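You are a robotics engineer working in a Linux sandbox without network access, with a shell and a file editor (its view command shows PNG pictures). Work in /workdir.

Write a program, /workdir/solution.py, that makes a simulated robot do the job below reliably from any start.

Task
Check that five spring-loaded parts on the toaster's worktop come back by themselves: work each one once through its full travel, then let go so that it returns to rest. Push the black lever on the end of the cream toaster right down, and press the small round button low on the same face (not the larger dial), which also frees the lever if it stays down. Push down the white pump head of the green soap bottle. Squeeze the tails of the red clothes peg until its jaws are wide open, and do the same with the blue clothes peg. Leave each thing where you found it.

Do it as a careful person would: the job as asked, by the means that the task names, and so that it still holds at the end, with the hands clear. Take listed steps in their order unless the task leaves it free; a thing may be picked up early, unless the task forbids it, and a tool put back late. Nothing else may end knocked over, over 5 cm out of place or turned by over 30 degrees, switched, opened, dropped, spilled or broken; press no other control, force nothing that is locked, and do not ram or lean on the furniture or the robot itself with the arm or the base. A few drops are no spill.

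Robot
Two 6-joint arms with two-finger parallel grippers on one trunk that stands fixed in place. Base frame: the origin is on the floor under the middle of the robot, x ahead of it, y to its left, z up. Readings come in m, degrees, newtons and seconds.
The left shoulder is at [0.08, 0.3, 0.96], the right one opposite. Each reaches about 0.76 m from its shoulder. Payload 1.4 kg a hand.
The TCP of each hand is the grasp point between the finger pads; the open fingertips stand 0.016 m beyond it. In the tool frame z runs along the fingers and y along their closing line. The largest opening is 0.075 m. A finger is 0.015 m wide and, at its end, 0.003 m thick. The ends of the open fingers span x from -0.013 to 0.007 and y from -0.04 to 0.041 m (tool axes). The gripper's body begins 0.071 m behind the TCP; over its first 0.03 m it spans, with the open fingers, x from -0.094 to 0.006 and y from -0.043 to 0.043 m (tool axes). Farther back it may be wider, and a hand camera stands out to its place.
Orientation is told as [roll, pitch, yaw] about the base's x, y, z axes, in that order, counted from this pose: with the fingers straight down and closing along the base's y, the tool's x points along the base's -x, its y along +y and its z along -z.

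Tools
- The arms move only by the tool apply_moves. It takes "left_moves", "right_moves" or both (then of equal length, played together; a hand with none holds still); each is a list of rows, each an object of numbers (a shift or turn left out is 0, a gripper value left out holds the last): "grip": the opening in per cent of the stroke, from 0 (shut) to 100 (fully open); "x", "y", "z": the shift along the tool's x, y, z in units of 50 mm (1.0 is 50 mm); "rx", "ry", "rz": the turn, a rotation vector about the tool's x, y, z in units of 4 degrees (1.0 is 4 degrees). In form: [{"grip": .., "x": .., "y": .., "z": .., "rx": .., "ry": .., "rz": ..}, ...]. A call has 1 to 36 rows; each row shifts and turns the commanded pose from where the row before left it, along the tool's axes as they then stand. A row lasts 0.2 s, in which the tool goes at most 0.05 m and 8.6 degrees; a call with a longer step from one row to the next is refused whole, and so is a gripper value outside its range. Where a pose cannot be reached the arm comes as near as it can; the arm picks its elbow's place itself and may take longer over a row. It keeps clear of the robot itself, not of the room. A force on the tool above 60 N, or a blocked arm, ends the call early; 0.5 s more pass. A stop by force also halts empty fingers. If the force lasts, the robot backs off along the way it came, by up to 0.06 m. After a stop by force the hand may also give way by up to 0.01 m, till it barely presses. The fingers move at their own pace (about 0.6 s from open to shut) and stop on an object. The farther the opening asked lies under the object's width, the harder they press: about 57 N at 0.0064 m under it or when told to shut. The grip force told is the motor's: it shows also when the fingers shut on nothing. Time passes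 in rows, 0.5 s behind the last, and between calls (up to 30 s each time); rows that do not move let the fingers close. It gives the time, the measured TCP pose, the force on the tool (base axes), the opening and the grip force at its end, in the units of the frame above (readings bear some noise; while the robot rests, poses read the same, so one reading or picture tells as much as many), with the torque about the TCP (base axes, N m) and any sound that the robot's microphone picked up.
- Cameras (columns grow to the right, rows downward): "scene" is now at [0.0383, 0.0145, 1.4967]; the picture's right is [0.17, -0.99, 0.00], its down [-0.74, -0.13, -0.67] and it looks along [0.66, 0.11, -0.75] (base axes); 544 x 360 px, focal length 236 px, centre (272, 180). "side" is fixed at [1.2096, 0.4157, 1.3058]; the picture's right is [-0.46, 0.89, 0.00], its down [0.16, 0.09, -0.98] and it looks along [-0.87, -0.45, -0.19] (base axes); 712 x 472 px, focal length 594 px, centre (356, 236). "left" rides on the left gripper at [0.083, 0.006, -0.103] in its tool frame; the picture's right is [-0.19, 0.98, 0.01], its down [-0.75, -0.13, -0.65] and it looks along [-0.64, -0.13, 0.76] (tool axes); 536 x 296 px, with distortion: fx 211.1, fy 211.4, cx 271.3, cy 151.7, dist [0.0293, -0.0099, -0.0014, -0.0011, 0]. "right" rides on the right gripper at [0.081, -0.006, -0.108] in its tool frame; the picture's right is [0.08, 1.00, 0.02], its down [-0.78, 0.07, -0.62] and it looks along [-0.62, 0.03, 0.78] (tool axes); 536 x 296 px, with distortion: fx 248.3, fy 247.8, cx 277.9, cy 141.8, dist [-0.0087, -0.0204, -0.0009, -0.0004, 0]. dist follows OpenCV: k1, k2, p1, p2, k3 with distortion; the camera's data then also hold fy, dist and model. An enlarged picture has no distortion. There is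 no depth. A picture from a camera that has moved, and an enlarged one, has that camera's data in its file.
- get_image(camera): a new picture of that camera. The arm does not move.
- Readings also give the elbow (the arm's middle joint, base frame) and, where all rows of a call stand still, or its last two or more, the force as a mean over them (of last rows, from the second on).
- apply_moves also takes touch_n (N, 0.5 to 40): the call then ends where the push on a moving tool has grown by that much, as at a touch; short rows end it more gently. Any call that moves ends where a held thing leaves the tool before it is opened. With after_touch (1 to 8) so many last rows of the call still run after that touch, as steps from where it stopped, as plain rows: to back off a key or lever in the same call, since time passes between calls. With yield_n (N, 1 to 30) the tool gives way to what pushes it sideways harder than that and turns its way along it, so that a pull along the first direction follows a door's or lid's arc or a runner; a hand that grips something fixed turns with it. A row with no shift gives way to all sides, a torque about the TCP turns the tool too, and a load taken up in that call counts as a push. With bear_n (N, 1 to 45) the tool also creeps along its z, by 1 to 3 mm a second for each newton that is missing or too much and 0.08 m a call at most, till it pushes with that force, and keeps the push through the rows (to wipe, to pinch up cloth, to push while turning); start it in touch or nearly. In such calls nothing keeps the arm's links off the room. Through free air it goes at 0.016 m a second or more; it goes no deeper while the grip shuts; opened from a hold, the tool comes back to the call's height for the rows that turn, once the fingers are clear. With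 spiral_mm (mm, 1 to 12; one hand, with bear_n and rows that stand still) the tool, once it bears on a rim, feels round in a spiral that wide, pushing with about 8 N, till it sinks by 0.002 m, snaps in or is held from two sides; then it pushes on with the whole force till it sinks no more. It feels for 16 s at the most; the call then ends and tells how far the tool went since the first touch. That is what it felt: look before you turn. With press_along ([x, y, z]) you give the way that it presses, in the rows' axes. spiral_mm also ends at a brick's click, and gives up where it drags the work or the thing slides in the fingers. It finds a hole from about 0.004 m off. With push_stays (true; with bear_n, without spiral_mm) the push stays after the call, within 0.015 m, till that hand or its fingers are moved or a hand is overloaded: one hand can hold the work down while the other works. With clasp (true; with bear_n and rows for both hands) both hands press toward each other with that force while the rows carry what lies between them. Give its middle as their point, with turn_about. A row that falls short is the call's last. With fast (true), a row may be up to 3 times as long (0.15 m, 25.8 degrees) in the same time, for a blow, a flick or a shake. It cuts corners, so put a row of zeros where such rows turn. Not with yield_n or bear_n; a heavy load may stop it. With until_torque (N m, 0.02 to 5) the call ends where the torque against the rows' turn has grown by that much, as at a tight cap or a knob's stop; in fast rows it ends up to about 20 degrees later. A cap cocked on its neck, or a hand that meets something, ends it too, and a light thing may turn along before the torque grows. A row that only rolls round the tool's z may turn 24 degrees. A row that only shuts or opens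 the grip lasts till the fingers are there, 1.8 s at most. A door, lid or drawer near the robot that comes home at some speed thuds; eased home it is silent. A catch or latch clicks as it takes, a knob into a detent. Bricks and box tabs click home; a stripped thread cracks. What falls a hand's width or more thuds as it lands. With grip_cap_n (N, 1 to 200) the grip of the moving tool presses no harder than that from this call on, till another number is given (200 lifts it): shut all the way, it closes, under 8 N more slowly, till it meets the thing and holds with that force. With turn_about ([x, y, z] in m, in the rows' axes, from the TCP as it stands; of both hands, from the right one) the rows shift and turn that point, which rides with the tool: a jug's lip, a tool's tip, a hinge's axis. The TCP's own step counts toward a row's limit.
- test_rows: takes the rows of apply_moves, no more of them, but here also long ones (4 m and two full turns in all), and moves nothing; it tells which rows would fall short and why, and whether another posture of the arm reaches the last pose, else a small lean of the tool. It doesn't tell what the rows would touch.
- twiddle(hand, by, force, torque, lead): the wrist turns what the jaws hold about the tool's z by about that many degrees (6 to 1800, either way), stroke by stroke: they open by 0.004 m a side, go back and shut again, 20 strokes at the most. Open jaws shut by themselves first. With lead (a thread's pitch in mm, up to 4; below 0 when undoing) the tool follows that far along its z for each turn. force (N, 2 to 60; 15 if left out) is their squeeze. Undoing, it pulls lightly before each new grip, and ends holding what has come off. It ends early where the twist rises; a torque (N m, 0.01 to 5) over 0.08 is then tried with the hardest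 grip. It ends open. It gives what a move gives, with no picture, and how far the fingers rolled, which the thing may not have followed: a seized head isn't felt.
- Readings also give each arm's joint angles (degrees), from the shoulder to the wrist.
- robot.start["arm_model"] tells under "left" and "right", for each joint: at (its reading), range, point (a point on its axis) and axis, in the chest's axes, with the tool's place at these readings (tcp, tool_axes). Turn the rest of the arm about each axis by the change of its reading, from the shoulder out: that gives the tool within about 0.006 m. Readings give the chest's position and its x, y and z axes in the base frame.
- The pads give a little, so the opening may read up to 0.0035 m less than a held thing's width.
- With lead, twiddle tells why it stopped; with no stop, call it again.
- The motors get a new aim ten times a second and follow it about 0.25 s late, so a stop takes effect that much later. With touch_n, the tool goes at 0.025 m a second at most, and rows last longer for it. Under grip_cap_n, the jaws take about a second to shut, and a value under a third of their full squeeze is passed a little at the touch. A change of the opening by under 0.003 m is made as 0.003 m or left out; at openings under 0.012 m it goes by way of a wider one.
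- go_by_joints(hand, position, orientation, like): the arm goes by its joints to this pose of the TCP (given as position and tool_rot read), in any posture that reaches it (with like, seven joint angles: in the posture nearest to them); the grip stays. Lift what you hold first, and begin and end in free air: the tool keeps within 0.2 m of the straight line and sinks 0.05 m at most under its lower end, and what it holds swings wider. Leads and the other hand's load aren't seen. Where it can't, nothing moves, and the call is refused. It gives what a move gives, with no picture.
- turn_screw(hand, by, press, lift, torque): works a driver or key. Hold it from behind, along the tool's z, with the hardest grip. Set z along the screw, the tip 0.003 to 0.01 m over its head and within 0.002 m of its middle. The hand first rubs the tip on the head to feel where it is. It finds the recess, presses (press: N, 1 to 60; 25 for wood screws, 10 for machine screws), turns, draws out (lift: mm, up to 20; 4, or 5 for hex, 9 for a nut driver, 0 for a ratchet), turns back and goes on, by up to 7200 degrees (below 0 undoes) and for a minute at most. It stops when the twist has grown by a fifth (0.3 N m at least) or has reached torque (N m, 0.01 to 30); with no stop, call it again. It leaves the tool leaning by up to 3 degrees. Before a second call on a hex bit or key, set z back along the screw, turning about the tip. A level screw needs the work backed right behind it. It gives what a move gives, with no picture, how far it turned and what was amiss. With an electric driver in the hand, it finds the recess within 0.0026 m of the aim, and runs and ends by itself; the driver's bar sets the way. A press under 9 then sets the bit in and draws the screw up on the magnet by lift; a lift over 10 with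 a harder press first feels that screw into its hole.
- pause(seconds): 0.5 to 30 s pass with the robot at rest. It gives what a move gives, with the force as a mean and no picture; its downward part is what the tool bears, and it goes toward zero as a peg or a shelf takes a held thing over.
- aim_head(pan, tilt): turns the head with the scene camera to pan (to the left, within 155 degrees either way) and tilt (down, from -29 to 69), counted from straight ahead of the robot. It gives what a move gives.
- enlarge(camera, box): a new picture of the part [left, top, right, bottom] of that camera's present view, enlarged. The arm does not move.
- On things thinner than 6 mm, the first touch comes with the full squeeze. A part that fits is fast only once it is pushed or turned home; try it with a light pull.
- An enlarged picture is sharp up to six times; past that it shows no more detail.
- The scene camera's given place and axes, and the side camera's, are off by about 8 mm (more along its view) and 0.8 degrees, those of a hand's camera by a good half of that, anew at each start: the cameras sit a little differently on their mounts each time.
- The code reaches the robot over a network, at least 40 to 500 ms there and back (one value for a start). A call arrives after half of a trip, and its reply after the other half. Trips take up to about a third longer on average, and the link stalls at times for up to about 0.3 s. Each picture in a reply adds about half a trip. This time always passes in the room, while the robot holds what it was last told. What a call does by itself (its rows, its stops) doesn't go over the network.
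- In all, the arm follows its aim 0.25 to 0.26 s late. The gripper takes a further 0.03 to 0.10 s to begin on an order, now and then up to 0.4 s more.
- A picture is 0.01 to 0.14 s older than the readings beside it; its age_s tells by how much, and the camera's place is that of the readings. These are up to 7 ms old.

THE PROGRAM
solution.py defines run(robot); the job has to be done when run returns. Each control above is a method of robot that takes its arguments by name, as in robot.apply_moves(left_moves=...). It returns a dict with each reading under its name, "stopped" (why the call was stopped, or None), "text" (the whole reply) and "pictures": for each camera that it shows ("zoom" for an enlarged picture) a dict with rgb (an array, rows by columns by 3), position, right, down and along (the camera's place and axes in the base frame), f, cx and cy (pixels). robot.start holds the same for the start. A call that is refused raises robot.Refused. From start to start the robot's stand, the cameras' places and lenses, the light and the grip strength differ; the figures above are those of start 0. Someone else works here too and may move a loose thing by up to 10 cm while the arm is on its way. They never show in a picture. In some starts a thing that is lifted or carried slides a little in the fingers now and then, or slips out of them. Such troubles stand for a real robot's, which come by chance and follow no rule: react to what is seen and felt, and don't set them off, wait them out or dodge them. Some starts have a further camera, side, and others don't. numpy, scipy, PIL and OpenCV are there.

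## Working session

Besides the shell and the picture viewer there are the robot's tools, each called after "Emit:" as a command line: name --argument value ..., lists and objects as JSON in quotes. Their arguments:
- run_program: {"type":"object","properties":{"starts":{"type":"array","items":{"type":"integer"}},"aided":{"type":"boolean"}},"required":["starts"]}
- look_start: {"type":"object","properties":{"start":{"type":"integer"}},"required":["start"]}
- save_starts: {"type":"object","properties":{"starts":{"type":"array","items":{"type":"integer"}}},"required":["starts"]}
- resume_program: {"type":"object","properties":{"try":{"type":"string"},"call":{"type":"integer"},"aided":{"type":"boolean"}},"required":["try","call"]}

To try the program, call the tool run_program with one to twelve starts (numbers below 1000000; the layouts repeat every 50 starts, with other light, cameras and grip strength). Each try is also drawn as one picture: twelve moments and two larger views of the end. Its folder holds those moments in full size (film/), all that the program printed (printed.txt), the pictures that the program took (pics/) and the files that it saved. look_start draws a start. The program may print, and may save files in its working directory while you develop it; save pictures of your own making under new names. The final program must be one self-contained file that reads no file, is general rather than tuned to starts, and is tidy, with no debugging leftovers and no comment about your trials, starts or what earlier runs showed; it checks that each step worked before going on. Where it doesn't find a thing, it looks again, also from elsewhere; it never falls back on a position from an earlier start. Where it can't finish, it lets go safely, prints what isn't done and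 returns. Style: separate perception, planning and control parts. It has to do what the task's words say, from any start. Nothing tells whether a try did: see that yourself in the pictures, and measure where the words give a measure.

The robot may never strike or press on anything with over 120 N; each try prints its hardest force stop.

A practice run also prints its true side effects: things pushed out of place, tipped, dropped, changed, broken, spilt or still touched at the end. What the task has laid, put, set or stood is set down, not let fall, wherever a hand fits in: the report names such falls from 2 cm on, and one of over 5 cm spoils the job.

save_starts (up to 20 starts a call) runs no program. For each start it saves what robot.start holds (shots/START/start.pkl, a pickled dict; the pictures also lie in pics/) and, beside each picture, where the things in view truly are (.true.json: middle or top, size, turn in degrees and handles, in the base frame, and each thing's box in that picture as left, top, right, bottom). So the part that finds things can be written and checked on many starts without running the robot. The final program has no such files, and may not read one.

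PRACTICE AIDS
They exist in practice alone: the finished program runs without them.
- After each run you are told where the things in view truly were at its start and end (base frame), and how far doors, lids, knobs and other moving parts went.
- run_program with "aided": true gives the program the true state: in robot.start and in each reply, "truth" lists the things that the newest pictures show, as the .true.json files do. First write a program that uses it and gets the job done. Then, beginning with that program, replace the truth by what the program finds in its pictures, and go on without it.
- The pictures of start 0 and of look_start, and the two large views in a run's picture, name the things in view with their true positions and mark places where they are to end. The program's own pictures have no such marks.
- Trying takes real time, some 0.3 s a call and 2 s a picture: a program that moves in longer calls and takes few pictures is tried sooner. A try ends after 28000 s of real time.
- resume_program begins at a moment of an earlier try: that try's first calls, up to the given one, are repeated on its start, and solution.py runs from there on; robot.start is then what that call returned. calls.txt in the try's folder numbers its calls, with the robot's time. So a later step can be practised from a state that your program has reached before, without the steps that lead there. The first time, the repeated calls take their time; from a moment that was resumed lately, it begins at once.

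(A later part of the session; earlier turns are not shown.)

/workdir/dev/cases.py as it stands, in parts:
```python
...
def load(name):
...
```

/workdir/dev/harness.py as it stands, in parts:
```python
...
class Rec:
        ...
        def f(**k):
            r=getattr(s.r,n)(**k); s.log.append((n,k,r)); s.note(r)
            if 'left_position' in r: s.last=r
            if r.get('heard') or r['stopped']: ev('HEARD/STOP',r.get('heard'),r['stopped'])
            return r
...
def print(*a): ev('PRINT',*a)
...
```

```bash
cd /workdir && cat src/d_control.py
```

```text
# ------------------------------------------------------------------------------- control

class Arm:
    """Drives one arm. Postures passed in and out are true ones: readings plus the seen offsets."""

    USUAL_LAG = np.array([0.3, 0.7, 0.7, 0.6, 0.4, 0.3]) * DEG
    MOST_GIVE = 0.001

    def __init__(self, robot, side):
        self.robot, self.side = robot, side
        self.model = ArmModel(robot.start, side)
        self.offsets = self.unloaded_offsets = np.zeros(6)
        self.lags = np.array([-self.USUAL_LAG, self.USUAL_LAG])
        self.sounds, self.approach, self.mount_checked = [], None, False
        self._read(robot.start)
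        self.aim, self.force = self.motors, 0.0
        self.trail = way_from_rest(self.model, self.motors)
        self.rest = self.trail[0]

    @property
    def joints(self):
        return self.motors + self.offsets

    def tip(self):
        return self.model.pose(self.joints, self.approach.tool_point)[0]

    def depth(self):
        """How far the tool point is past the approach's place."""
        return (self.tip() - self.approach.place()) @ self.approach.direction()

    def miss(self):
        """How far the tool point is beside the approach's line."""
        return np.linalg.norm(self.tip() - self.approach.place(-self.depth()))

    def correct(self, offsets):
        self.offsets = offsets
        if not self.force:
            self.unloaded_offsets = offsets

    def _read(self, reply):
        self.motors = np.array(reply[self.side + "_joint angles"])[self.model.used] * DEG
        self.gap = reply[self.side + "_finger_gap"]
        if reply.get("heard"):
            self.sounds.append(str(reply["heard"]))

    def _call(self, control, **arguments):
        """Makes a call that moves the arm; tells what went wrong in it, if anything."""
        try:
            reply = control(**arguments)
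        except self.robot.Refused as refusal:
            return f"refused: {refusal}"
        self._read(reply)
        return reply["stopped"] or ("out of reach" if "out of reach" in reply["text"] else None)

    def _play(self, rows):
        for first in range(0, len(rows), 36):
            moves = {self.side + "_moves": rows[first:first + 36]}
            trouble = self._call(self.robot.apply_moves, **moves)
            if trouble:
                self.settle(self.motors)
                raise Setback(f"the {self.side} arm stopped: {trouble}")

    def _drive(self, postures, pace):
        """Leads the motors' aim through the postures, by about pace metres in a row."""
        aims = np.vstack([self.aim, np.clip(postures - self.offsets, self.model.low, self.model.high)])
        aims = np.vstack([np.linspace(a, b, 5)[:-1] for a, b in itertools.pairwise(aims)] + [aims[-1]])
        shifts, turns = self._steps(aims)
        lengths = np.maximum(np.linalg.norm(shifts, axis=1), 0.33 * np.linalg.norm(turns, axis=1))
        along = np.append(0, np.cumsum(lengths + 1e-9))
        time = np.linspace(0, 1, int(np.ceil(along[-1] / pace)) + 1)
        eased = along[-1] * time ** 2 * (3 - 2 * time)
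        aims = np.column_stack([np.interp(eased, along, angles) for angles in aims.T])
        shifts, turns = self._steps(aims)
        rows = [dict(zip(("x", "y", "z", "rx", "ry", "rz"), map(float, row)))
                for row in np.hstack([shifts / 0.05, turns / (4 * DEG)])]
        self.aim = aims[-1]
        self._play(rows + [{}])

    def _steps(self, postures):
        places, axes = self.model.pose(postures)
        back = np.swapaxes(axes[:-1], -1, -2)
        return turned(back, np.diff(places, axis=0)), rotation_vector(back @ axes[1:])

    def _lag(self, way):
        """How far friction keeps the joints behind their aim when they are to go that way."""
        return self.lags.mean(0) + np.ptp(self.lags, axis=0) / 2 * np.clip(way / (0.3 * DEG), -1, 1)

    def follow(self, postures, pace):
        """Moves through free air, and notes how far the joints lag."""
        before, way = self.motors, postures[-1] - postures[-2]
        self._drive(postures[1:] + self._lag(way), pace)
        lag, moved = self.aim - self.motors, self.motors - before
        if np.abs(lag).max() > 4 * DEG:
            self.settle(self.motors)
            raise Setback(f"the {self.side} arm is held back")
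        telling = np.flatnonzero((moved * np.sign(way) > 0.5 * DEG) & (np.abs(lag) < 2 * DEG))
        rising = (way[telling] > 0).astype(int)
        self.lags[rising, telling] += 0.3 * (lag[telling] - self.lags[rising, telling])

    def settle(self, motors):
        """Has the robot itself set its aim to a posture close by, which clears any slip of it."""
        place, axes = self.model.pose(motors)
        angles = Rotation.from_matrix(axes @ FINGERS_DOWN).as_euler("xyz", degrees=True)
        like = np.zeros(7)
        like[self.model.used] = motors / DEG
        trouble = self._call(self.robot.go_by_joints, hand=self.side, position=place.tolist(),
                             orientation=angles.tolist(), like=like.tolist())
        self.aim, self.force = self.motors if trouble else motors, 0.0

    def set_out(self, path, approach):
        """Goes from rest to where an approach begins."""
        self.trail = path - self.offsets
        self.follow(path, 0.027)
        self.approach = approach

    def withdraw(self):
        """Goes to rest by the way it came."""
        nearest = np.linalg.norm(self.trail - self.motors, axis=1).argmin()
        self.follow(np.vstack([self.motors, self.trail[nearest::-1]]) + self.offsets, 0.027)
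        self.settle(self.rest)

    def _posture_at(self, place):
        return self.model.solve(place, self.approach.axes, self.approach.tool_point, self.joints,
                                margin=np.abs(self.offsets) + DEG)[0]

    def go(self, place, pace=0.006):
        """A short free move of the approach's tool point."""
        self.follow(np.linspace(self.joints, self._posture_at(place), 4), pace)

    def bear(self, depth, force=0.0):
        """Aims so that, held at that depth, the tool point pushes along the approach with a force."""
        approach = self.approach
        posture = self._posture_at(approach.place(-depth))
        lead = self.model.lead(posture, approach.tool_point, force * approach.direction())
        self.force = force
        self._drive(posture + self._lag(posture - self.joints) + lead, 0.005)

    def grip(self, gap, rows=1):
        gaps = np.linspace(self.gap, gap, rows + 1)[1:]
        self._play([{"grip": float(np.clip(100 * g / FULL_GAP, 0, 100))} for g in gaps] + [{}, {}])

    def touch(self):
        """Goes on along the approach till the tool stays behind its aim, and eases off again."""
        wanted = self.depth()
        while self.depth() < 0.015:
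            before = self.depth()
            wanted += 0.004
            self.bear(wanted)
            if wanted - self.depth() > 0.005 and self.depth() - before < 0.0015:
                self.bear(self.depth() - 0.002)
                return
        raise Setback(f"the fingers met nothing beside the {self.approach.thing.name}")

    def lean_harder(self):
        """Adds to the push, if the arm can, and follows the part for as long as it gives way."""
        approach = self.approach
        strength = self.model.strength(self.motors, approach.tool_point, approach.direction())
        if strength < self.force + 1:
            return False
        force = min(self.force + max(2.0, 0.1 * self.force), strength)
        for _ in range(8):
            before = self.depth()
            self.bear(before, force)
            if self.depth() > approach.contact.stroke + 0.012 + force * self.MOST_GIVE:
                self.bear(self.depth())
                self.go(self.tip() - 0.03 * approach.axes[:, 2])
                raise Setback(f"the fingers slipped off the {approach.thing.name}")
            if self.depth() - before < 0.006:
                break
        return True

    def let_go(self):
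        """Lets a sprung part push the fingers back, no faster than they yield, and draws off."""
        if self.approach is None:
            return
        approach = self.approach
        if self.gap < approach.contact.gap - 0.005:
            self.grip(approach.contact.gap, rows=6)
        while self.force > 0:
            self.bear(self.depth(), max(0.85 * self.force - 1.5, 0))
        self.offsets = self.unloaded_offsets
        if self.depth() > -0.018:
            self.go(self.tip() - (self.depth() + 0.022) * approach.direction())
        self.follow(np.array([self.motors, self.trail[-1]]) + self.offsets, 0.012)
        self.approach = None


class Eyes:
    """Takes the pictures and keeps the worktop's state up to date."""

    HEAD_AIMS = ((0, 47), (14, 43), (-14, 52))
    OFFSET_SPREAD = np.array([0.7, 1, 1, 2.5, 2.5, 2.5]) * DEG

    def __init__(self, robot, worktop):
        self.robot, self.worktop = robot, worktop
        self.head_aim = self.wide_view = None

    def _enlarge(self, camera, wide_view, pixels, margin):
        reply = self.robot.enlarge(camera=camera, box=wide_view.box_round(pixels, margin))
        return View(reply["pictures"]["zoom"])

    def _head_view(self, points, margin):
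        return self._enlarge("scene", self.wide_view, self.wide_view.project(points), margin)

    def _aim_head(self, aim):
        if aim != self.head_aim:
            self.robot.aim_head(pan=aim[0], tilt=aim[1])
            self.wide_view = View(self.robot.get_image(camera="scene")["pictures"]["scene"])
            self.head_aim = aim

    def _hidden(self, view, thing):
        """The part of a head camera's picture in which the bottle would hide another thing."""
        bottle = self.worktop.bottle
        if thing is bottle or bottle.state is None:
            return None
        return cv2.dilate(paint(view.size, sum(view.draw(bottle, bottle.state), [])), np.ones((7, 7)))

    def _confirm(self, thing, guess):
        """Fits the thing in a close picture by the head camera; tells whether it is there."""
        view = self._head_view(thing.corners(guess), 10)
        state, met = fit_in_view(view, thing, guess, 30, self._hidden(view, thing))
        if met < thing.CRISP_SHARE or abs(state[SCALE] - 1) > 0.15:
            return False
        thing.state = state
        if thing is self.worktop.toaster:
            self.worktop.height = state[HEIGHT]
        return True

    def _find(self, overview, thing):
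        guesses = sightings(overview, thing, self.worktop.height, self._hidden(overview, thing))
        if thing.state is not None:
            guesses += [thing.with_travel(travel) for travel in thing.RESTS]
        return any(self._confirm(thing, guess) for guess in guesses)

    def survey(self, wanted, things=None):
        """Finds the things with the head camera, and looks round if the wanted one is missing."""
        missing = things or self.worktop.things
        for aim in self.HEAD_AIMS:
            self._aim_head(aim)
            area = grid((0.3, 0.75), (-0.28, 0.28), self.worktop.height + np.array([0, 0.1]))
            overview = self._head_view(area @ rotation(UP, aim[0] * DEG).T, 0)
            missing = [thing for thing in missing if not self._find(overview, thing)]
            if all(thing is not wanted and thing.state is not None for thing in missing):
                return
        if wanted in missing:
            raise Setback(f"the {wanted.name} was not found")

    def is_at_rest(self, thing):
        """Whether the thing's sprung part fits the head camera's picture better at rest than in."""
        self.survey(thing, [thing])
        view = self._head_view(thing.corners(), 10)
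        fits = [fit_in_view(view, thing, thing.with_travel(travel), 10, self._hidden(view, thing))
                for travel in (0, thing.STROKE)]
        return share_met(fits[0]) >= share_met(fits[1])

    def check_mount(self, arm):
        """Finds how the hand camera sits on its bracket, unless that is known already."""
        if arm.mount_checked or arm.gap < 0.02:
            return
        model = arm.model
        tips = model.wide_view.project(np.vstack(both_fingers(FINGER_END, arm.gap)), model.mount)
        mount, met = fit_mount(self._enlarge(arm.side, model.wide_view, tips, 30), model.mount, arm.gap)
        if met > 0.8:
            model.mount, arm.mount_checked = mount, True

    def look(self, arm, rough=False, travel=None):
        """Fits the thing in the hand camera's picture: corrects its state and the arm's offsets.

        travel tells about how far the sprung part is in by now, if it has moved.
        """
        thing, model, wide = arm.approach.thing, arm.model, arm.model.wide_view
        margin = 70 if rough else 30
        guess = np.concatenate([thing.state, arm.offsets])
        spread = np.concatenate([[0.01, 0.01, 0.007, 1.5 * DEG, 0, 0], self.OFFSET_SPREAD])
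        spread *= 1.0 if rough else 0.4
        if travel is not None:
            guess[TRAVEL], spread[TRAVEL] = travel, 0.003
        pixels = wide.project(thing.corners(guess), model.camera(arm.joints))
        view = self._enlarge(arm.side, wide, pixels, margin)

        def draw(numbers):
            return view.draw(thing, numbers[:6], model.camera(arm.motors + numbers[6:]))
        numbers, met = fit_outline([view.tone(colour) for colour in thing.colours], draw, guess,
                                   spread, margin * view.focal / wide.focal, 4 if rough else 3,
                                   gripper_mask(view, model.mount, arm.gap))
        if met > thing.CRISP_SHARE and np.abs(numbers[6:] / self.OFFSET_SPREAD).max() < 5:
            thing.state = numbers[:6]
            arm.correct(numbers[6:])
        elif not rough:
            self.look(arm, True, travel)
        else:
            raise Setback(f"the {thing.name} is not where it was seen")
```

```bash
cd /workdir && cat src/e_job.py; cat dev/harness.py; cat dev/build.sh; cat dev/sum.sh; cat dev/evs.sh
```

```text
# ------------------------------------------------------------------------------- the job

class Job:
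    ATTEMPTS = 5
    MOST_BUTTON_FORCE = 16

    def __init__(self, robot):
        self.worktop = Worktop()
        self.eyes = Eyes(robot, self.worktop)
        self.arms = [Arm(robot, "left"), Arm(robot, "right")]
        self.arms_out = self.arms[::-1]     # away from rest, in the order in which they set out
        self.tried_axes, self.strokes = [], 0

    def carry_out(self):
        """Does the steps in their order; gives the names of those that were not done."""
        toaster, bottle, red_peg, blue_peg = self.worktop.things
        steps = [("toaster lever", self.push_down, toaster, False),
                 ("toaster button", self.press_button, toaster, True),
                 ("soap pump", self.push_down, bottle, True),
                 ("red peg", self.squeeze, red_peg, True),
                 ("blue peg", self.squeeze, blue_peg, True)]
        return [step[0] for step in steps if not self.attempt(*step)]

    def attempt(self, name, work, thing, springs_back):
        """Works a part once and sees that it is back; tries anew where it could not be worked."""
        self.tried_axes, self.strokes = [], 0
        for _ in range(self.ATTEMPTS):
            try:
                self.clear_hands()
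                self.eyes.survey(thing)
                worked = work(thing)
                break
            except Setback as setback:
                print(f"{name}: {setback}")
        else:
            worked = False
        for _ in range(self.ATTEMPTS):
            try:
                self.clear_hands()
                return worked and (not springs_back or self.eyes.is_at_rest(thing))
            except Setback as setback:
                print(f"after the {name}: {setback}")
        return False

    def clear_hands(self):
        """Lets go of everything gently and brings the arms to rest, out of the head's view."""
        self.worktop.busy_arm = None
        while self.arms_out:
            arm = self.arms_out[-1]
            arm.let_go()
            arm.withdraw()
            self.arms_out.pop()
            self.eyes.check_mount(arm)

    def close_in(self, contact, short_by):
        """Brings the better arm's fingers to just short of the contact, guided by its camera."""
        plans = [(*best_approach(self.worktop, arm.model, arm.rest, contact, self.tried_axes), arm)
                 for arm in self.arms if arm not in self.arms_out]
        cost, approach, lookout, arm = min(plans, key=lambda plan: plan[0])
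        if not np.isfinite(cost):
            raise Setback(f"no hand gets at the {contact.thing.name}")
        self.tried_axes.append(approach.axes)
        arm.grip(contact.gap)
        arm.correct(arm.offsets / 2)
        path = route(self.worktop, arm.model, arm.joints, lookout, contact.gap)
        self.arms_out.append(arm)
        arm.set_out(path, approach)
        self.eyes.look(arm, rough=True)
        arm.go(approach.place(short_by + 0.016))
        self.eyes.look(arm)
        for _ in range(4):
            arm.go(approach.place(short_by))
            self.eyes.look(arm)
            if arm.miss() < 0.0025:
                break
        if arm.miss() > 0.005:
            raise Setback(f"the fingers do not line up with the {contact.thing.name}")
        return arm

    def push_down(self, thing):
        """Pushes a part right down; where one arm is too weak, the other one joins in beside it."""
        if self.strokes == thing.MOST_STROKES:
            return False
        for spot in thing.SPOTS:
            arm = self.close_in(leaning_contact(thing, spot), 0.008 - thing.state[TRAVEL])
            self.strokes += len(self.arms_out) == 1
            if self.lean_home(arm, thing):
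                return True
            centres, radii = arm.model.balls(arm.joints, arm.gap)
            self.worktop.busy_arm = thing.to_base(arm.approach.thing.to_local(centres)), radii
        raise Setback(f"the {thing.name} is too stiff")

    def lean_home(self, arm, thing):
        """Leans on a part ever harder and notes its travel; tells whether it came to its stop.

        A spring's force grows at most in step with its travel, so each look tells of a force
        that is surely enough.
        """
        arm.bear(thing.state[TRAVEL])
        enough = np.inf
        while arm.lean_harder():
            if arm.depth() > min(thing.STROKE - 0.008, thing.state[TRAVEL] + 0.02):
                self.eyes.look(arm, travel=min(arm.depth(), thing.STROKE))
                travel, force = arm.depth(), sum(each.force for each in self.arms)
                thing.state = thing.with_travel(travel)
                if force >= enough and travel > thing.STROKE - 0.005:
                    return True
                enough = min(enough, (force + 1) * thing.STROKE / max(travel - 0.0015, 0.001))
        return thing.state[TRAVEL] > 0.95 * thing.STROKE

    def press_button(self, toaster):
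        """The button clicks half way in, so about twice the force of the click takes it home."""
        arm = self.close_in(poking_contact(toaster), 0.006)
        arm.sounds.clear()
        arm.bear(0.001)
        click_force = np.inf
        for force in range(1, self.MOST_BUTTON_FORCE + 1):
            arm.bear(min(arm.depth() + 0.002, 0.006), force)
            if any("click" in sound for sound in arm.sounds):
                click_force = min(click_force, force)
            if force >= 1.8 * click_force + 2 or arm.depth() > 0.005 + force * arm.MOST_GIVE / 2:
                break
        if np.isinf(click_force):
            raise Setback("the button did not click")
        return True

    def squeeze(self, peg):
        """Shuts the fingers on the tails; their opening tells whether the tails have met."""
        arm = self.close_in(pinching_contact(peg), 0.014)
        arm.touch()
        arm.grip(0)
        least, most = np.array(peg.SQUEEZED_WIDTH) * peg.state[SCALE]
        if least < arm.gap < most:
            return True
        peg.overlap += 0.005 if arm.gap <= least else -0.003
        raise Setback(f"the fingers shut to {1000 * arm.gap:.1f} mm, not on the tails' ends")


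def run(robot):
    not_done = Job(robot).carry_out()
    print("Not done: " + ", ".join(not_done) if not_done else "All five parts came back.")

# ==== development harness
import pickle, traceback, time as _time
np.set_printoptions(precision=4,suppress=True,linewidth=200)
EV=[]
def ev(*a): EV.append(f'{len(REC.log)-1:3d} '+' '.join(str(x) for x in a))
class Rec:
    def __init__(s,robot):
        s.r=robot; s.start=robot.start; s.Refused=robot.Refused; s.log=[('start',{},robot.start)]; s.truth={}; s.last=robot.start; s.note(robot.start)
    def note(s,r):
        for t in r.get('truth',[]):
            k=t['name']
            if k=='clothes peg':
                J=[j for j in r['truth'] if 'peg jaw' in j['name']] or [j for j in s.truth.values() if 'peg jaw' in j['name']]
                J=[j for j in J if np.linalg.norm(np.array(j['pivot'])-t['centre'])<.02]
                k=J[0]['name']+'b' if J else 'x'
            s.truth[k]=t
    def __getattr__(s,n):
        def f(**k):
            r=getattr(s.r,n)(**k); s.log.append((n,k,r)); s.note(r)
            if 'left_position' in r: s.last=r
            if r.get('heard') or r['stopped']: ev('HEARD/STOP',r.get('heard'),r['stopped'])
            return r
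        return f
def true_states(L):
    N={t['name']:t for t in L}; S={}
    if 'toaster' in N:
        t=N['toaster']; y=(t['yaw']+90)*DEG
        S['toaster']=np.r_[np.array(t['centre'][:2])-0.135*np.array([np.cos(y),np.sin(y)]),t['foot_top_z'][0],y,1,N['toaster lever']['now'] if 'toaster lever' in N else 0]
    if 'washing-up liquid pump' in N:
        t=N['washing-up liquid pump']; S['soap bottle']=np.r_[t['centre'][:2],t['foot_top_z'][0],(t['yaw']-90)*DEG,1,0]
    for nm,j in(('red peg','seventh clothes peg jaw'),('blue peg','ninth clothes peg jaw')):
        if j in N:
            c=[t for t in L if t['name']=='clothes peg' and np.linalg.norm(np.array(t['centre'])-N[j]['pivot'])<0.015]
            if c: S[nm]=np.r_[N[j]['pivot'],(c[0]['yaw']-90)*DEG,c[0]['size'][1]/0.072,N[j]['now']*DEG]
    return S
def vs(thing):
    t=true_states(list(REC.truth.values())).get(thing.name)
    if t is None or thing.state is None: return thing.state
    d=thing.state-t; d[3]=(d[3]+np.pi)%(2*np.pi)-np.pi
    return 'err',(d*[1e3,1e3,1e3,1/DEG,100,1e3]).round(1).tolist()
def nows():
    return [REC.truth.get(k,{}).get('now') for k in('toaster lever','toaster cancel button','washing-up liquid pump head','seventh clothes peg jaw','ninth clothes peg jaw')]
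FITS={}; DRIVES=[]
_fit=fit_outline
def fit_outline(tone,draw,guess,spread,reach,slack,hidden=None):
    r=_fit(tone,draw,guess,spread,reach,slack,hidden)
    FITS.setdefault(CUR[0],[]).append((r[1],draw(r[0]),None if hidden is None else np.packbits(hidden),guess,r[0])); return r
def wrap(cls,name,after):
    f=getattr(cls,name)
    def g(s,*a,**k):
        r=None
        try:
            r=f(s,*a,**k); return r
        finally: after(s,r,*a,**k)
    setattr(cls,name,g)
CUR=[0]
wrap(View,'__init__',lambda s,r,p:setattr(s,'idx',len(REC.log)-1))
wrap(View,'tone',lambda s,r,c:CUR.__setitem__(0,s.idx))
def mets(): return [round(float(f[0]),2) for f in FITS.get(len(REC.log)-1,[])][-6:]
def rel(arm): return arm.approach and ((arm.tip()-arm.approach.place())@rotation(UP,arm.approach.thing.state[YAW])*1e3).round(1).tolist()
wrap(Eyes,'_confirm',lambda s,r,t,g:ev('head',t.name,mets(),vs(t)))
wrap(Eyes,'is_at_rest',lambda s,r,t:ev('rest',t.name,r,mets()))
wrap(Eyes,'check_mount',lambda s,r,a:ev('mount',a.side,mets(),a.model.mount[0]))
_lk=Eyes.look; LOOKS=[]
def look(s,a,rough=False,travel=None):
    t=a.approach.thing
    i=len(REC.log); LOOKS.append((i,a.side,t.name,a.motors.copy(),a.offsets.copy(),a.gap,a.model.mount,t.state.copy(),true_states(list(REC.truth.values())).get(t.name),dict(rough=rough,travel=travel),a.approach.tool_point,a.approach.contact.spot))
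    try: _lk(s,a,rough,travel)
    finally: ev('look',t.name,[round(float(f[0]),2) for f in FITS.get(i,[])],vs(t),'off',(a.offsets/DEG).round(1).tolist(),'rel',rel(a),'trav',round(t.state[5],4))
Eyes.look=look
wrap(Arm,'go',lambda s,r,p,*x,**k:ev('go',s.side,'miss',((s.tip()-p)*1e3).round(1).tolist(),'rel',rel(s)))
wrap(Arm,'bear',lambda s,r,p,f=0,*x,**k:ev('bear',round(float(f),1),'rel',rel(s),'F',REC.last[s.side+'_ft_force'],nows()))
wrap(Arm,'grip',lambda s,r,*x,**k:ev('grip',s.side,s.gap,REC.last[s.side+'_finger_force'],'rel',rel(s),nows()))
wrap(Arm,'_drive',lambda s,r,p,pace,*x,**k:DRIVES.append((len(REC.log)-1,s.side,pace,s.aim.copy(),s.motors.copy(),s.lags.copy())))
for _n in('push_down','press_button','squeeze'): wrap(Job,_n,lambda s,r,t,_n=_n:ev('DID',_n,t.name,r,[(a.side[0],round(float(a.force),1),a.gap,rel(a)) for a in s.arms if a.approach],nows()))
_ba=best_approach
def best_approach(w,m,seed,c,*a,**k):
    r=_ba(w,m,seed,c,*a,**k)
    if r[1] is not None:
        R=r[1].axes; z=R[:,2]; h=np.arctan2(z[1],z[0]); l=np.arccos(np.clip(-z[2],-1,1)); ro=rotation_vector(hand_axes(h,l).T@R)[2]
        ev('plan',c.thing.name,round(r[0],1),np.round(np.array([h,l,ro])/DEG).astype(int).tolist(),'tipover',round(np.arcsin(R[2,1])/DEG),'askew',round(np.arcsin(R[:,1]@c.thing.forward())/DEG))
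    return r
_ji=Job.__init__
def _init(s,robot):
    global JOB
    JOB=s; _ji(s,robot)
Job.__init__=_init
_run=run; _print=print
def print(*a): ev('PRINT',*a)
def run(robot):
    global REC
    REC=Rec(robot)
    try: _run(REC)
    except Exception: ev(traceback.format_exc())
    finally:
        S0={}; S1=true_states(list(REC.truth.values()))
        for c,k,r in REC.log[::-1]: S0.update(true_states(r.get('truth',[])))
        ev('END t',REC.last['time_s'],'cpu',round(_time.process_time()),'moved',[(k[:4],int(1e3*np.linalg.norm((S1[k]-S0[k])[:3])),int(round((S1[k]-S0[k])[3]/DEG))) for k in S0])
        pickle.dump(REC.log,open('log.pkl','wb')); pickle.dump((FITS,DRIVES,LOOKS),open('fits.pkl','wb')); open('events.txt','w').write('\n'.join(EV)+'\n')
#!/bin/sh
cd /workdir; cat src/*.py > solution.py; [ "$1" = final ] || cat dev/harness.py >> solution.py; python3 -c "import solution"
#!/bin/sh
for d in /workdir/runs/$1_*; do echo "== $(basename $d)"; grep -E "DID|PRINT|STOP None|rest .* False|END|Error|line [0-9]" $d/events.txt | sed -e "s/, / /g; s/-0\.0\b/0/g; s/ 0\.0\b/ 0/g; s/\[0\.0\b/[0/g; s/soap bottle/bottle/; s/DID //; s/'//g" | cut -c1-130; done
#!/bin/sh
# evs.sh RUN_start FROM TO [exclude-regex]
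awk -v a=$2 -v b=$3 '$1+0>=a && $1+0<=b' /workdir/runs/$1/events.txt | grep -v -E " (${4:-mount}) " | sed -e "s/('err', //; s/, / /g; s/-0\.0\b/0/g; s/ 0\.0\b/ 0/g; s/soap bottle/bottle/" | cut -c1-135
```

```bash
cd /workdir && sh dev/sum.sh 019; ls runs/019_start0; cat runs/019_start0/printed.txt; ls runs/019_start0/*.txt
```

```text
== 019_start0
 45 push_down toaster True [(r 29.3 0 [-1.6 -0.2 -76.3])] [0.0759 0 0 0 0]
 81 press_button toaster True [(l 4.0 0 [4.6 1.3 -7.7])] [0 0 0 0 0]
127 push_down bottle None [(l 29.0 0 [-0.2 0 -12.2]) (r 0 0 [25.0 7.8 57.6])] [0 0 0.0116 0 0]
127 PRINT soap pump: the bottle is not where it was seen
201 push_down bottle None [(l 29.3 0 [1.9 0 -11.8]) (r 15.0 0 [0.1 -2.5 -14.4])] [0 0 0.016 0 0]
201 PRINT soap pump: the bottle is too stiff
229 push_down bottle False [] [0 0 0 0 0]
247 squeeze red peg True [(l 0 0.0071 [2.2 3.0 4.7])] [0 0 0 16.0 0]
274 squeeze blue peg True [(r 0 0.0081 [-0.2 -0.3 0])] [0 0 0 0 16.0]
282 PRINT Not done: soap pump
282 END t 474.7 cpu 39 moved [(toas 0 0) (soap 1 0) (red  5 5) (blue 2 5)]
== 019_start10
 34 push_down toaster True [(r 10.0 0 [-1.5 -1.6 -76.1])] [0.076 0 0 0 0]
 70 press_button toaster True [(r 8.0 0 [6.8 -1.7 -2.3])] [0 0.002 0 0 0]
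119 push_down bottle True [(l 32.2 0 [0.1 0.4 -18.1])] [0 0 0.0128 0 0]
157 squeeze red peg None [(l 0 0.0351 [-6.7 1.9 16.4])] [0 0 0 0 0]
157 PRINT red peg: the fingers do not line up with the red peg
179 squeeze red peg True [(l 0 0.0065 [1.1 0.1 4.3])] [0 0 0 16.0 0]
206 squeeze blue peg True [(l 0 0.0073 [1.1 0.2 -0.7])] [0 0 0 0 16.0]
214 PRINT All five parts came back.
214 END t 282.2 cpu 33 moved [(toas 0 0) (soap 1 0) (red  2 4) (blue 1 0)]
== 019_start13
 39 push_down toaster True [(r 16.0 0 [-1.3 -1.8 -76.3])] [0.076 0 0 0 0]
 66 press_button toaster True [(l 4.0 0 [3.1 -0.1 -1.9])] [0 0.002 0 0 0]
116 push_down bottle True [(l 38.0 0 [-0.3 3.3 -19.4])] [0 0 0.016 0 0]
153 squeeze red peg None [(l 0 0 [2.9 1.9 7.4])] [0 0 0 0 0]
153 PRINT red peg: the fingers shut to 0 mm not on the tails ends
172 squeeze red peg None [(r 0 0.0351 [-0.2 -2.0 12.4])] [0 0 0 0 0]
172 PRINT red peg: the red peg is not where it was seen
190 squeeze red peg None [(r 0 0.0351 [-0.3 0.1 20.3])] [0 0 0 0 0]
190 PRINT red peg: the red peg is not where it was seen
204 squeeze red peg None [(r 0 0.0351 [0 -0.1 29.1])] [0 0 0 0 0]
204 PRINT red peg: the red peg is not where it was seen
218 squeeze red peg None [(r 0 0.0351 [0.8 0 29.1])] [0 0 0 0 0]
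218 PRINT red peg: the red peg is not where it was seen
240 squeeze blue peg True [(r 0 0.0078 [-0.5 0 -0.7])] [0 0 0 0 16.0]
248 PRINT Not done: red peg
248 END t 404.7 cpu 41 moved [(toas 0 0) (soap 5 1) (red  33 -118) (blue 0 0)]
== 019_start7
 34 push_down toaster True [(r 8.0 0 [0.9 -2.4 -75.7])] [0.076 0 0 0 0]
 61 press_button toaster True [(l 6.0 0 [3.6 0 -2.3])] [0 0.002 0 0 0]
125 push_down bottle True [(l 32.2 0 [1.1 -2.4 -12.6]) (r 6.0 0 [-1.0 0.2 -18.0])] [0 0 0.016 0 0]
169 squeeze red peg True [(l 0 0.008 [1.2 -0.9 5.5])] [0 0 0 16.0 0]
198 squeeze blue peg True [(r 0 0.009 [-0.8 -1.6 -1.0])] [0 0 0 0 16.0]
206 PRINT All five parts came back.
206 END t 316.0 cpu 28 moved [(toas 2 -1) (soap 0 -1) (red  11 -8) (blue 2 1)]
calls.txt
events.txt
film
film.png
fits.pkl
log.pkl
pics
printed.txt
solution.py
runs/019_start0/calls.txt
runs/019_start0/events.txt
runs/019_start0/printed.txt
```

```bash
cd /workdir && sh dev/evs.sh 019_start0 66 82 "mount|head|go"; echo; sh dev/evs.sh 019_start0 150 202 "mount|head|go"
```

```text
 66 look toaster [1.0] [-16.4 -8.8 9.0 -2.0 0 0.6]) off [-0.1 -0.1 0.2 2.5 -1.3 1.3] rel [-94.4 -27.4 29.0] trav 0.076
 68 look toaster [0.93] [-17.6 -7.6 7.3 -1.9 0 0.6]) off [-0.1 -0.3 0.2 3.3 -1.4 1.4] rel [-21.6 0 3.2] trav 0.076
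 70 look toaster [0.94] [-15.3 -6.4 6.9 -1.9 0 0.6]) off [0.1 -0.3 0.2 3.5 -1.8 1.2] rel [-7.9 -6.5 1.9] trav 0.076
 72 look toaster [0.94] [-13.6 -4.1 6.8 -1.9 0 0.6]) off [0.3 -0.3 0.2 3.7 -2.1 1.0] rel [-5.9 -4.5 0.7] trav 0.076
 74 look toaster [0.94] [-14.4 -4.5 7.0 -1.8 0 0.6]) off [0.2 -0.3 0.2 3.7 -2.1 1.1] rel [-5.0 -2.3 -3.3] trav 0.076
 76 look toaster [0.94] [-14.6 -4.5 7.0 -1.8 0 0.6]) off [0.2 -0.3 0.2 3.6 -2.2 1.1] rel [-5.5 -2.3 -4.3] trav 0.076
 77 bear 0 rel [0.9 2.3 3.5] F [-2.5 2.3 1.6] [0.0754 0 0 0 0]
 78 HEARD/STOP click pop None
 78 bear 1.0 rel [3.2 0.3 -1.6] F [-5.9 4.3 0] [0 0.0012 0 0 0]
 79 bear 2.0 rel [4.4 1.1 -1.4] F [-1.1 2.8 2.1] [0 0.002 0 0 0]
 80 bear 3.0 rel [4.7 0.1 -8.4] F [3.4 -1.1 0] [0 0.0001 0 0 0]
 81 bear 4.0 rel [4.6 1.3 -7.7] F [-7.9 6.4 -1.0] [0 0 0 0 0]
 81 DID press_button toaster True [('l' 4.0 0 [4.6 1.3 -7.7])] [0 0 0 0 0]
 82 bear 1.9 rel [4.2 0.1 -8.1] F [-1.6 0.1 -1.4] [0 0 0 0 0]

151 look bottle [0.97] [-11.6 -5.9 5.4 -1.0 0 0]) off [-0.1 -0.5 -0.1 4.2 -0.8 1.7] rel [-33.8 -63.7 56.1] trav 0
153 look bottle [0.7] [-8.6 -5.4 4.7 -1.1 0 0]) off [0 -0.5 0 5.2 -0.9 1.5] rel [2.1 -2.7 23.4] trav 0
155 look bottle [0.66] [-7.1 -4.3 4.1 -1.4 0 0]) off [0 -0.6 0 5.7 -0.4 1.2] rel [0.9 0.2 5.6] trav 0
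156 bear 0 rel [0.2 0 0.3] F [0.7 0 2.2] [0 0 0 0 0]
157 bear 2.0 rel [0.2 0 0.3] F [-3.6 -1.0 2.4] [0 0 0 0 0]
158 bear 4.0 rel [1.1 0.4 -0.1] F [6.0 0.6 5.5] [0 0 0 0 0]
159 bear 6.0 rel [-0.1 0.5 -1.4] F [-1.4 -0.1 5.0] [0 0 0 0 0]
160 bear 8.0 rel [1.0 0.6 -2.2] F [2.1 -0.3 8.5] [0 0 0 0 0]
161 bear 10.0 rel [0 0.5 -3.8] F [-6.1 -1.0 9.2] [0 0 0 0 0]
162 bear 12.0 rel [0.8 0.8 -5.7] F [4.4 0 11.8] [0 0 0.0012 0 0]
163 bear 14.0 rel [0.9 0.9 -7.7] F [-1.2 0 14.3] [0 0 0.0018 0 0]
164 bear 16.0 rel [1.0 0.7 -11.5] F [2.0 0.3 15.5] [0 0 0.004 0 0]
165 look bottle [0.51] [-6.8 -2.6 1.8 -1.8 0 17.6]) off [0.0 -1.0 -0.1 5.9 0.4 0.9] rel [1.6 2.6 -4.6] trav 0.0176
166 bear 18.0 rel [0.7 2.9 -5.9] F [-1.4 -0.4 18.4] [0 0 0.0047 0 0]
167 bear 20.0 rel [1.9 2.4 -8.3] F [2.9 -0.3 18.7] [0 0 0.0056 0 0]
168 look bottle [0.72] [-5.4 -3.2 1.0 -1.9 0 6.1]) off [0 -1.1 -0.2 5.9 0.4 0.6] rel [1.7 0.4 -5.6] trav 0.0061
169 bear 22.0 rel [0.5 1.5 -9.9] F [0.2 -0.4 22.6] [0 0 0.0072 0 0]
170 look bottle [0.71] [-4.3 -2.6 0.3 -1.9 0 8.0]) off [0.0 -1.3 -0.3 5.9 0.4 0.4] rel [1.9 0.3 -7.5] trav 0.008
171 bear 24.2 rel [1.8 0.8 -11.5] F [-3.5 -0.7 24.8] [0 0 0.0088 0 0]
172 look bottle [0.72] [-3.9 -2.5 -0.5 -2.0 0 9.3]) off [0.0 -1.4 -0.3 5.9 0.5 0.3] rel [1.9 0.4 -8.9] trav 0.0093
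173 bear 26.6 rel [1.6 1.3 -15.6] F [-1.8 0 26.7] [0 0 0.0097 0 0]
174 bear 26.6 rel [1.6 0.7 -14.8] F [-0.8 -1.0 25.6] [0 0 0.0095 0 0]
175 look bottle [0.59] [-2.3 -2.8 -2.5 -2.1 0 22.4]) off [0 -1.8 -0.5 6.0 0.6 0.1] rel [1.6 -1.2 -8.2] trav 0.0224
176 bear 29.3 rel [1.5 0.2 -12.8] F [-6.2 -0.4 28.6] [0 0 0.0115 0 0]
177 look bottle [0.72] [-1.8 -2.5 -2.9 -2.2 0 12.1]) off [0 -1.8 -0.5 6.1 0.7 0.2] rel [1.9 0 -11.8] trav 0.0121
177 plan bottle 28.3 [44 86 90] tipover 86 askew -4
178 grip right 0 43.5 rel None [0 0 0.0115 0 0]
180 look bottle [0.82] [-2.6 -5.7 5.7 -0.9 0 11.8]) off [0.2 -0.6 -0.1 1.7 1.3 -3.5] rel [16.7 -53.7 50.1] trav 0.0118
182 look bottle [0.67] [0.4 -5.8 5.8 -0.8 0 11.8]) off [0.3 -0.7 -0.1 1.7 1.1 -3.5] rel [1.6 -4.3 12.1] trav 0.0118
184 look bottle [0.69] [1.4 -4.7 6.9 -0.8 0 11.8]) off [0.3 -0.6 -0.1 1.2 1.0 -3.6] rel [-0.8 -1.5 -9.7] trav 0.0118
185 bear 0 rel [-0.4 -0.1 -8.0] F [0.2 0.7 2.2] [0 0 0.0115 0 0]
186 bear 2.0 rel [0.1 -0.6 -13.9] F [-10.3 -5.9 -0.7] [0 0 0.0125 0 0]
187 look bottle [0.7] [2.5 -4.5 5.6 -0.7 0 10.8]) off [0.3 -0.8 -0.2 1.5 1.1 -3.5] rel [1.0 -1.7 -10.9] trav 0.0108
188 bear 4.0 rel [-0.2 -2.2 -13.2] F [-5.6 -2.6 3.5] [0 0 0.0134 0 0]
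189 look bottle [0.72] [3.1 -4.0 5.2 -0.6 0 11.3]) off [0.3 -0.9 -0.2 1.5 1.3 -3.4] rel [0.9 -2.0 -11.4] trav 0.0113
190 bear 6.0 rel [0.1 -2.4 -14.6] F [-8.8 -4.2 4.8] [0 0 0.0145 0 0]
191 look bottle [0.72] [3.4 -3.9 5.0 -0.5 0 12.6]) off [0.3 -1.0 -0.3 1.4 1.5 -3.4] rel [0.5 -2.2 -12.7] trav 0.0126
192 bear 8.0 rel [-0.2 -2.6 -15.6] F [-6.4 -3.0 8.3] [0 0 0.0158 0 0]
193 look bottle [0.71] [2.8 -3.8 4.9 -0.4 0 14.2]) off [0.3 -1.0 -0.3 1.3 1.6 -3.4] rel [0.2 -2.3 -14.3] trav 0.0142
194 bear 10.0 rel [-0.3 -2.9 -15.9] F [-5.6 -4.3 10.0] [0 0 0.016 0 0]
195 look bottle [0.7] [2.7 -3.8 4.9 -0.4 0 14.4]) off [0.3 -1.0 -0.3 1.1 1.8 -3.4] rel [-0.1 -2.2 -14.5] trav 0.0144
196 bear 12.0 rel [0.0 -1.9 -16.4] F [-3.4 -2.5 12.6] [0 0 0.016 0 0]
197 look bottle [0.71] [2.8 -4.1 4.5 -0.3 0 14.4]) off [0.3 -1.1 -0.4 1.0 1.9 -3.4] rel [-0.2 -2.2 -14.3] trav 0.0144
198 bear 14.0 rel [-0.1 -2.0 -14.9] F [-0.2 0.1 15.0] [0 0 0.016 0 0]
199 look bottle [0.71] [3.2 -4.1 4.7 -0.3 0 14.4]) off [0.3 -1.1 -0.4 0.9 1.9 -3.3] rel [0 -2.2 -14.6] trav 0.0144
200 bear 15.0 rel [-0.2 -2.0 -17.2] F [-0.3 -0.4 16.3] [0 0 0.016 0 0]
201 look bottle [0.74] [3.6 -3.9 4.4 -0.3 0 14.3]) off [0.3 -1.2 -0.4 0.7 1.9 -3.3] rel [0.1 -2.5 -14.4] trav 0.0143
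201 DID push_down bottle None [('l' 29.3 0 [1.9 0 -11.8]) ('r' 15.0 0 [0.1 -2.5 -14.4])] [0 0 0.016 0 0]
201 PRINT soap pump: the bottle is too stiff
202 bear 11.2 rel [-0.1 -3.2 -10.9] F [-5.9 -2.5 12.4] [0 0 0.016 0 0]
```

```bash
cd /workdir && sh dev/evs.sh 019_start10 92 120 "mount|head|go"; echo;  sh dev/evs.sh 019_start13 92 117 "mount|head|go"
```

```text
 93 look bottle [0.66] [-1.2 1.6 -4.5 -0.3 0 0]) off [0.4 0.3 0.1 -0.6 -1.1 -5.2] rel [0.8 -0.4 6.5] trav 0
 94 bear 0 rel [0.1 -0.9 -2.1] F [0.6 -0.2 1.0] [0 0 0 0 0]
 95 bear 2.0 rel [-0.3 -0.7 -5.1] F [-2.1 0.4 1.8] [0 0 0 0 0]
 96 bear 4.0 rel [0.1 0 -5.7] F [-0.6 0.2 5.5] [0 0 0 0 0]
 97 bear 6.0 rel [-0.1 0.2 -6.5] F [-2.7 -0.2 5.2] [0 0 0 0 0]
 98 bear 8.0 rel [-0.5 -0.6 -6.3] F [2.8 0.1 7.3] [0 0 0 0 0]
 99 bear 10.0 rel [-0.1 0.1 -6.6] F [0.0 0.1 7.9] [0 0 0.0002 0 0]
100 bear 12.0 rel [-0.1 0.1 -7.1] F [1.0 0.7 11.0] [0 0 0.0005 0 0]
101 bear 14.0 rel [0.1 0 -8.9] F [0.0 1.3 12.9] [0 0 0.0019 0 0]
102 look bottle [0.48] [-1.6 1.4 -4.9 -0.4 0 13.8]) off [0.4 0.2 0 -0.8 -1.1 -5.1] rel [0.6 -0.7 -7.0] trav 0.0138
103 bear 16.0 rel [-0.6 -0.9 -9.6] F [-4.6 0.2 14.5] [0 0 0.0036 0 0]
104 look bottle [0.45] [-1.2 2.0 -4.9 -0.4 0 15.4]) off [0.4 0.2 0 -0.9 -1.2 -5.0] rel [0.3 -0.6 -8.9] trav 0.0154
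105 bear 18.0 rel [0.5 -0.7 -11.1] F [0.2 0.2 16.5] [0 0 0.005 0 0]
106 look bottle [0.45] [-2.1 2.1 -5.0 -0.4 0 9.1]) off [0.4 0.2 0 -0.9 -1.0 -4.9] rel [-0.5 0.2 -11.0] trav 0.0091
107 bear 20.0 rel [-0.8 0.3 -12.5] F [-1.0 -0.2 18.6] [0 0 0.0062 0 0]
108 look bottle [0.46] [-2.2 2.1 -5.2 -0.4 0 11.6]) off [0.4 0.2 0 -0.9 -1.1 -4.8] rel [-0.7 0.3 -12.0] trav 0.0116
109 bear 22.0 rel [-0.5 -0.7 -14.7] F [0.4 0.2 21.4] [0 0 0.0073 0 0]
110 look bottle [0.6] [-2.4 3.2 -4.6 -0.3 0 7.1]) off [0.5 0.1 -0.1 -2.0 -1.0 -5.1] rel [0.1 0.7 -12.7] trav 0.0071
111 bear 24.2 rel [-0.3 0 -14.7] F [-1.6 0 22.0] [0 0 0.0088 0 0]
112 look bottle [0.56] [-2.2 4.1 -3.9 -0.4 0 8.6]) off [0.5 0.1 -0.2 -2.6 -0.9 -4.9] rel [0.2 0.9 -14.2] trav 0.0086
113 bear 26.6 rel [-0.6 1.3 -20.2] F [2.1 -0.7 24.9] [0 0 0.01 0 0]
114 bear 26.6 rel [-0.4 1.2 -20.7] F [-0.1 -1.3 25.8] [0 0 0.0108 0 0]
115 look bottle [0.61] [-2.0 4.1 -4.5 -0.3 0 10.7]) off [0.5 -0.1 -0.3 -3.3 -1.0 -4.4] rel [0.0 1.1 -16.2] trav 0.0107
116 bear 29.3 rel [-0.2 1.2 -16.8] F [-0.3 -1.1 26.6] [0 0 0.0112 0 0]
117 look bottle [0.6] [-1.5 3.9 -3.8 -0.3 0 11.0]) off [0.5 -0.1 -0.3 -3.8 -1.0 -4.0] rel [0.1 0.8 -16.6] trav 0.011
118 bear 32.2 rel [-0.1 0.8 -18.6] F [-0.1 -1.1 30.3] [0 0 0.0128 0 0]
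119 look bottle [0.57] [-1.0 3.8 -3.2 -0.3 0 12.4]) off [0.5 -0.1 -0.4 -4.2 -1.0 -3.6] rel [0.1 0.4 -18.1] trav 0.0124
119 DID push_down bottle True [('l' 32.2 0 [0.1 0.4 -18.1])] [0 0 0.0128 0 0]
120 bear 25.9 rel [0.2 0.4 -16.4] F [-0.2 -1.2 25.1] [0 0 0.0107 0 0]

 92 bear 6.0 rel [-0.8 0.4 -2.6] F [3.9 0.7 7.1] [0 0 0 0 0]
 93 bear 8.0 rel [-0.8 0.3 -3.4] F [-2.8 0.7 6.6] [0 0 0 0 0]
 94 bear 10.0 rel [-0.9 0.6 -4.1] F [3.9 -0.1 11.0] [0 0 0.0006 0 0]
 95 bear 12.0 rel [-0.8 0.3 -5.5] F [-2.4 -0.1 11.3] [0 0 0.0013 0 0]
 96 bear 14.0 rel [0.1 0.5 -7.9] F [2.1 1.4 15.6] [0 0 0.0027 0 0]
 97 bear 16.0 rel [-0.8 0.4 -9.5] F [-1.6 0.2 15.6] [0 0 0.0038 0 0]
 98 look bottle [0.75] [-2.2 5.6 3.0 -0.3 0 5.5]) off [-0.2 0.1 -0.2 -0.8 0.7 -0.4] rel [0.6 2.8 -7.0] trav 0.0055
 99 bear 18.0 rel [-1.3 2.1 -8.0] F [4.3 -0.4 17.7] [0 0 0.005 0 0]
100 look bottle [0.79] [-3.7 5.5 3.1 -0.1 0 6.8]) off [-0.1 0.2 -0.2 -0.7 0.3 -0.2] rel [0.1 2.7 -8.4] trav 0.0068
101 bear 20.0 rel [-0.7 2.0 -11.5] F [3.5 -1.0 19.2] [0 0 0.0058 0 0]
102 look bottle [0.68] [-4.3 5.6 2.4 0 0 7.2]) off [-0.1 0.1 -0.3 -0.9 0.2 -0.2] rel [-0.5 2.2 -8.8] trav 0.0072
103 bear 22.0 rel [-0.3 1.6 -11.6] F [2.7 -1.4 22.0] [0 0 0.0071 0 0]
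104 look bottle [0.69] [-5.2 5.7 1.9 0.1 0 8.4]) off [-0.1 0 -0.3 -1.0 0.2 -0.2] rel [-0.5 2.3 -10.2] trav 0.0084
105 bear 24.2 rel [-0.7 3.0 -13.0] F [1.3 -0.1 24.6] [0 0 0.008 0 0]
106 look bottle [0.65] [-4.9 5.7 1.5 0.1 0 9.5]) off [-0.1 -0.1 -0.4 -1.1 0 -0.3] rel [-0.4 2.4 -11.3] trav 0.0095
107 bear 26.6 rel [-0.6 2.7 -15.5] F [0.9 -0.6 25.7] [0 0 0.0099 0 0]
108 look bottle [0.75] [-4.6 5.8 0.7 0.1 0 11.4]) off [-0.1 -0.2 -0.4 -1.1 0.1 -0.3] rel [-0.4 2.4 -13.2] trav 0.0114
109 bear 29.3 rel [-0.7 4.0 -18.7] F [0.7 -1.0 28.6] [0 0 0.0114 0 0]
110 look bottle [0.67] [-4.7 5.7 -0.4 0.2 0 12.9]) off [-0.1 -0.4 -0.6 -1.3 -0.3 -0.2] rel [-0.2 2.8 -14.7] trav 0.0129
111 bear 32.2 rel [-1.0 1.8 -16.0] F [6.4 -1.6 31.2] [0 0 0.0127 0 0]
112 look bottle [0.76] [-5.3 6.2 -0.8 0.2 0 13.7]) off [-0.1 -0.4 -0.6 -1.1 -0.3 -0.2] rel [-0.5 2.5 -15.6] trav 0.0137
113 bear 35.4 rel [0.3 3.0 -19.0] F [-0.7 -1.9 34.8] [0 0 0.0145 0 0]
114 look bottle [0.68] [-5.5 5.3 -1.3 0.3 0 15.6]) off [-0.1 -0.5 -0.6 -1.2 -0.4 -0.1] rel [-0.7 2.6 -17.5] trav 0.0156
115 bear 38.0 rel [-0.7 2.7 -20.6] F [-0.3 -1.1 37.2] [0 0 0.016 0 0]
116 look bottle [0.61] [-6.3 5.7 -1.5 0.4 0 17.4]) off [-0.1 -0.6 -0.7 -1.3 -0.5 0] rel [-0.3 3.3 -19.4] trav 0.0174
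116 DID push_down bottle True [('l' 38.0 0 [-0.3 3.3 -19.4])] [0 0 0.016 0 0]
117 bear 30.8 rel [-0.3 2.9 -13.3] F [3.0 -1.0 30.7] [0 0 0.0127 0 0]
```

```bash
cd /workdir && cat > dev/lagfit.py <<'E'
import pickle,glob,sys,numpy as np
np.set_printoptions(precision=2,suppress=True,linewidth=200)
DEG=np.pi/180
for d in sorted(glob.glob('runs/%s_*'%sys.argv[1])):
    F,D,L=pickle.load(open(d+'/fits.pkl','rb'))
    for side in('left','right'):
        S=[x for x in D if x[1]==side]
        out=[]
        for j in range(3):
            rows=[]
            for a,b in zip(S,S[1:]):
                if b[2] not in(0.006,):continue
                mv=(b[4]-a[4])[j]/DEG; lag=(b[3]-b[4])[j]/DEG; am=(b[3]-a[3])[j]/DEG
                rows.append((mv,lag,am))
            R=np.array(rows)
            if not len(R): continue
            def st(m): return '%5.2f±%.2f(%d)'%(R[m,1].mean(),R[m,1].std(),m.sum()) if m.any() else '     -      '
            out.append(' j%d '%j+' '.join([st(R[:,0]<-2),st((R[:,0]<-.1)&(R[:,0]>-2)),st((R[:,0]>.1)&(R[:,0]<2)),st(R[:,0]>2)])+' est '+str(S[-1][5][:,j]/DEG))
        print(d,side); print('\n'.join(out))
E
python3 dev/lagfit.py 019
```

```text
runs/019_start0 left
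 j0      -       -0.03±0.15(4)  0.19±0.03(3)  0.32±0.09(3) est [-0.22  0.3 ]
 j1 -1.15±0.00(1) -1.01±0.28(3)  0.92±0.06(4)  1.02±0.17(5) est [-0.67  0.93]
 j2 -0.81±0.37(7)      -       -0.72±0.63(3) -0.02±0.26(4) est [-0.82 -0.14]
runs/019_start0 right
 j0 -0.23±0.01(2) -0.25±0.00(1) -0.00±0.12(4)      -       est [-0.25  0.15]
 j1 -1.26±0.00(1) -0.60±0.12(2)  0.88±0.32(3)  0.84±0.39(3) est [-0.86  0.83]
 j2 -0.40±0.45(6)      -       -0.66±0.72(2)  0.57±0.00(1) est [-0.3   0.13]
runs/019_start10 left
 j0 -0.23±0.10(3) -0.09±0.13(5)  0.10±0.11(5)  0.25±0.00(1) est [-0.34  0.13]
 j1 -0.85±0.18(2) -0.84±0.21(6)  0.29±0.27(2)  0.75±0.28(5) est [-0.77  0.76]
 j2 -0.52±0.86(7) -0.62±0.00(1)  0.13±0.01(2)  0.17±0.57(5) est [-0.18  0.23]
runs/019_start10 right
 j0 -0.31±0.06(3) -0.27±0.00(1) -0.10±0.00(1)  0.25±0.00(1) est [-0.31  0.22]
 j1 -0.84±0.00(1) -0.53±0.00(1)  0.39±0.57(2)  0.65±0.05(2) est [-0.69  0.74]
 j2 -0.29±0.54(3) -0.31±0.00(1)  0.17±0.24(2)  0.20±0.00(1) est [-0.47  0.23]
runs/019_start13 left
 j0 -0.20±0.00(1) -0.28±0.00(1)  0.11±0.11(3)  0.23±0.00(1) est [-0.22  0.22]
 j1 -1.08±0.00(1) -1.29±0.00(1)  0.59±0.15(2)  1.06±0.30(5) est [-0.62  1.09]
 j2 -0.95±0.62(6)      -            -        0.85±0.75(3) est [-0.56  0.35]
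runs/019_start13 right
 j0 -0.19±0.11(2) -0.01±0.10(6)  0.18±0.09(4)  0.15±0.00(1) est [-0.22  0.18]
 j1 -0.72±0.00(1) -0.81±0.06(2) -0.03±0.61(2)  0.76±0.29(8) est [-0.61  0.64]
 j2 -0.41±0.37(8) -0.57±0.00(1)  0.26±0.43(3)  0.41±0.00(1) est [-0.28  0.36]
runs/019_start7 left
 j0 -0.08±0.10(2) -0.11±0.02(3)      -        0.20±0.00(1) est [-0.11  0.27]
 j1 -0.80±0.20(3)      -        0.90±0.14(3)  0.76±0.10(4) est [-0.33  0.92]
 j2 -0.70±0.28(6)      -            -        0.04±0.44(4) est [-0.95  0.06]
runs/019_start7 right
 j0 -0.25±0.00(1) -0.07±0.12(7)  0.17±0.01(2)  0.16±0.00(1) est [-0.23  0.13]
 j1 -0.82±0.10(2) -0.78±0.31(3)  0.84±0.57(3)  0.70±0.46(3) est [-0.52  0.65]
 j2 -0.93±0.69(6)      -        0.35±0.00(1)  0.38±0.31(4) est [-0.6   0.17]
```

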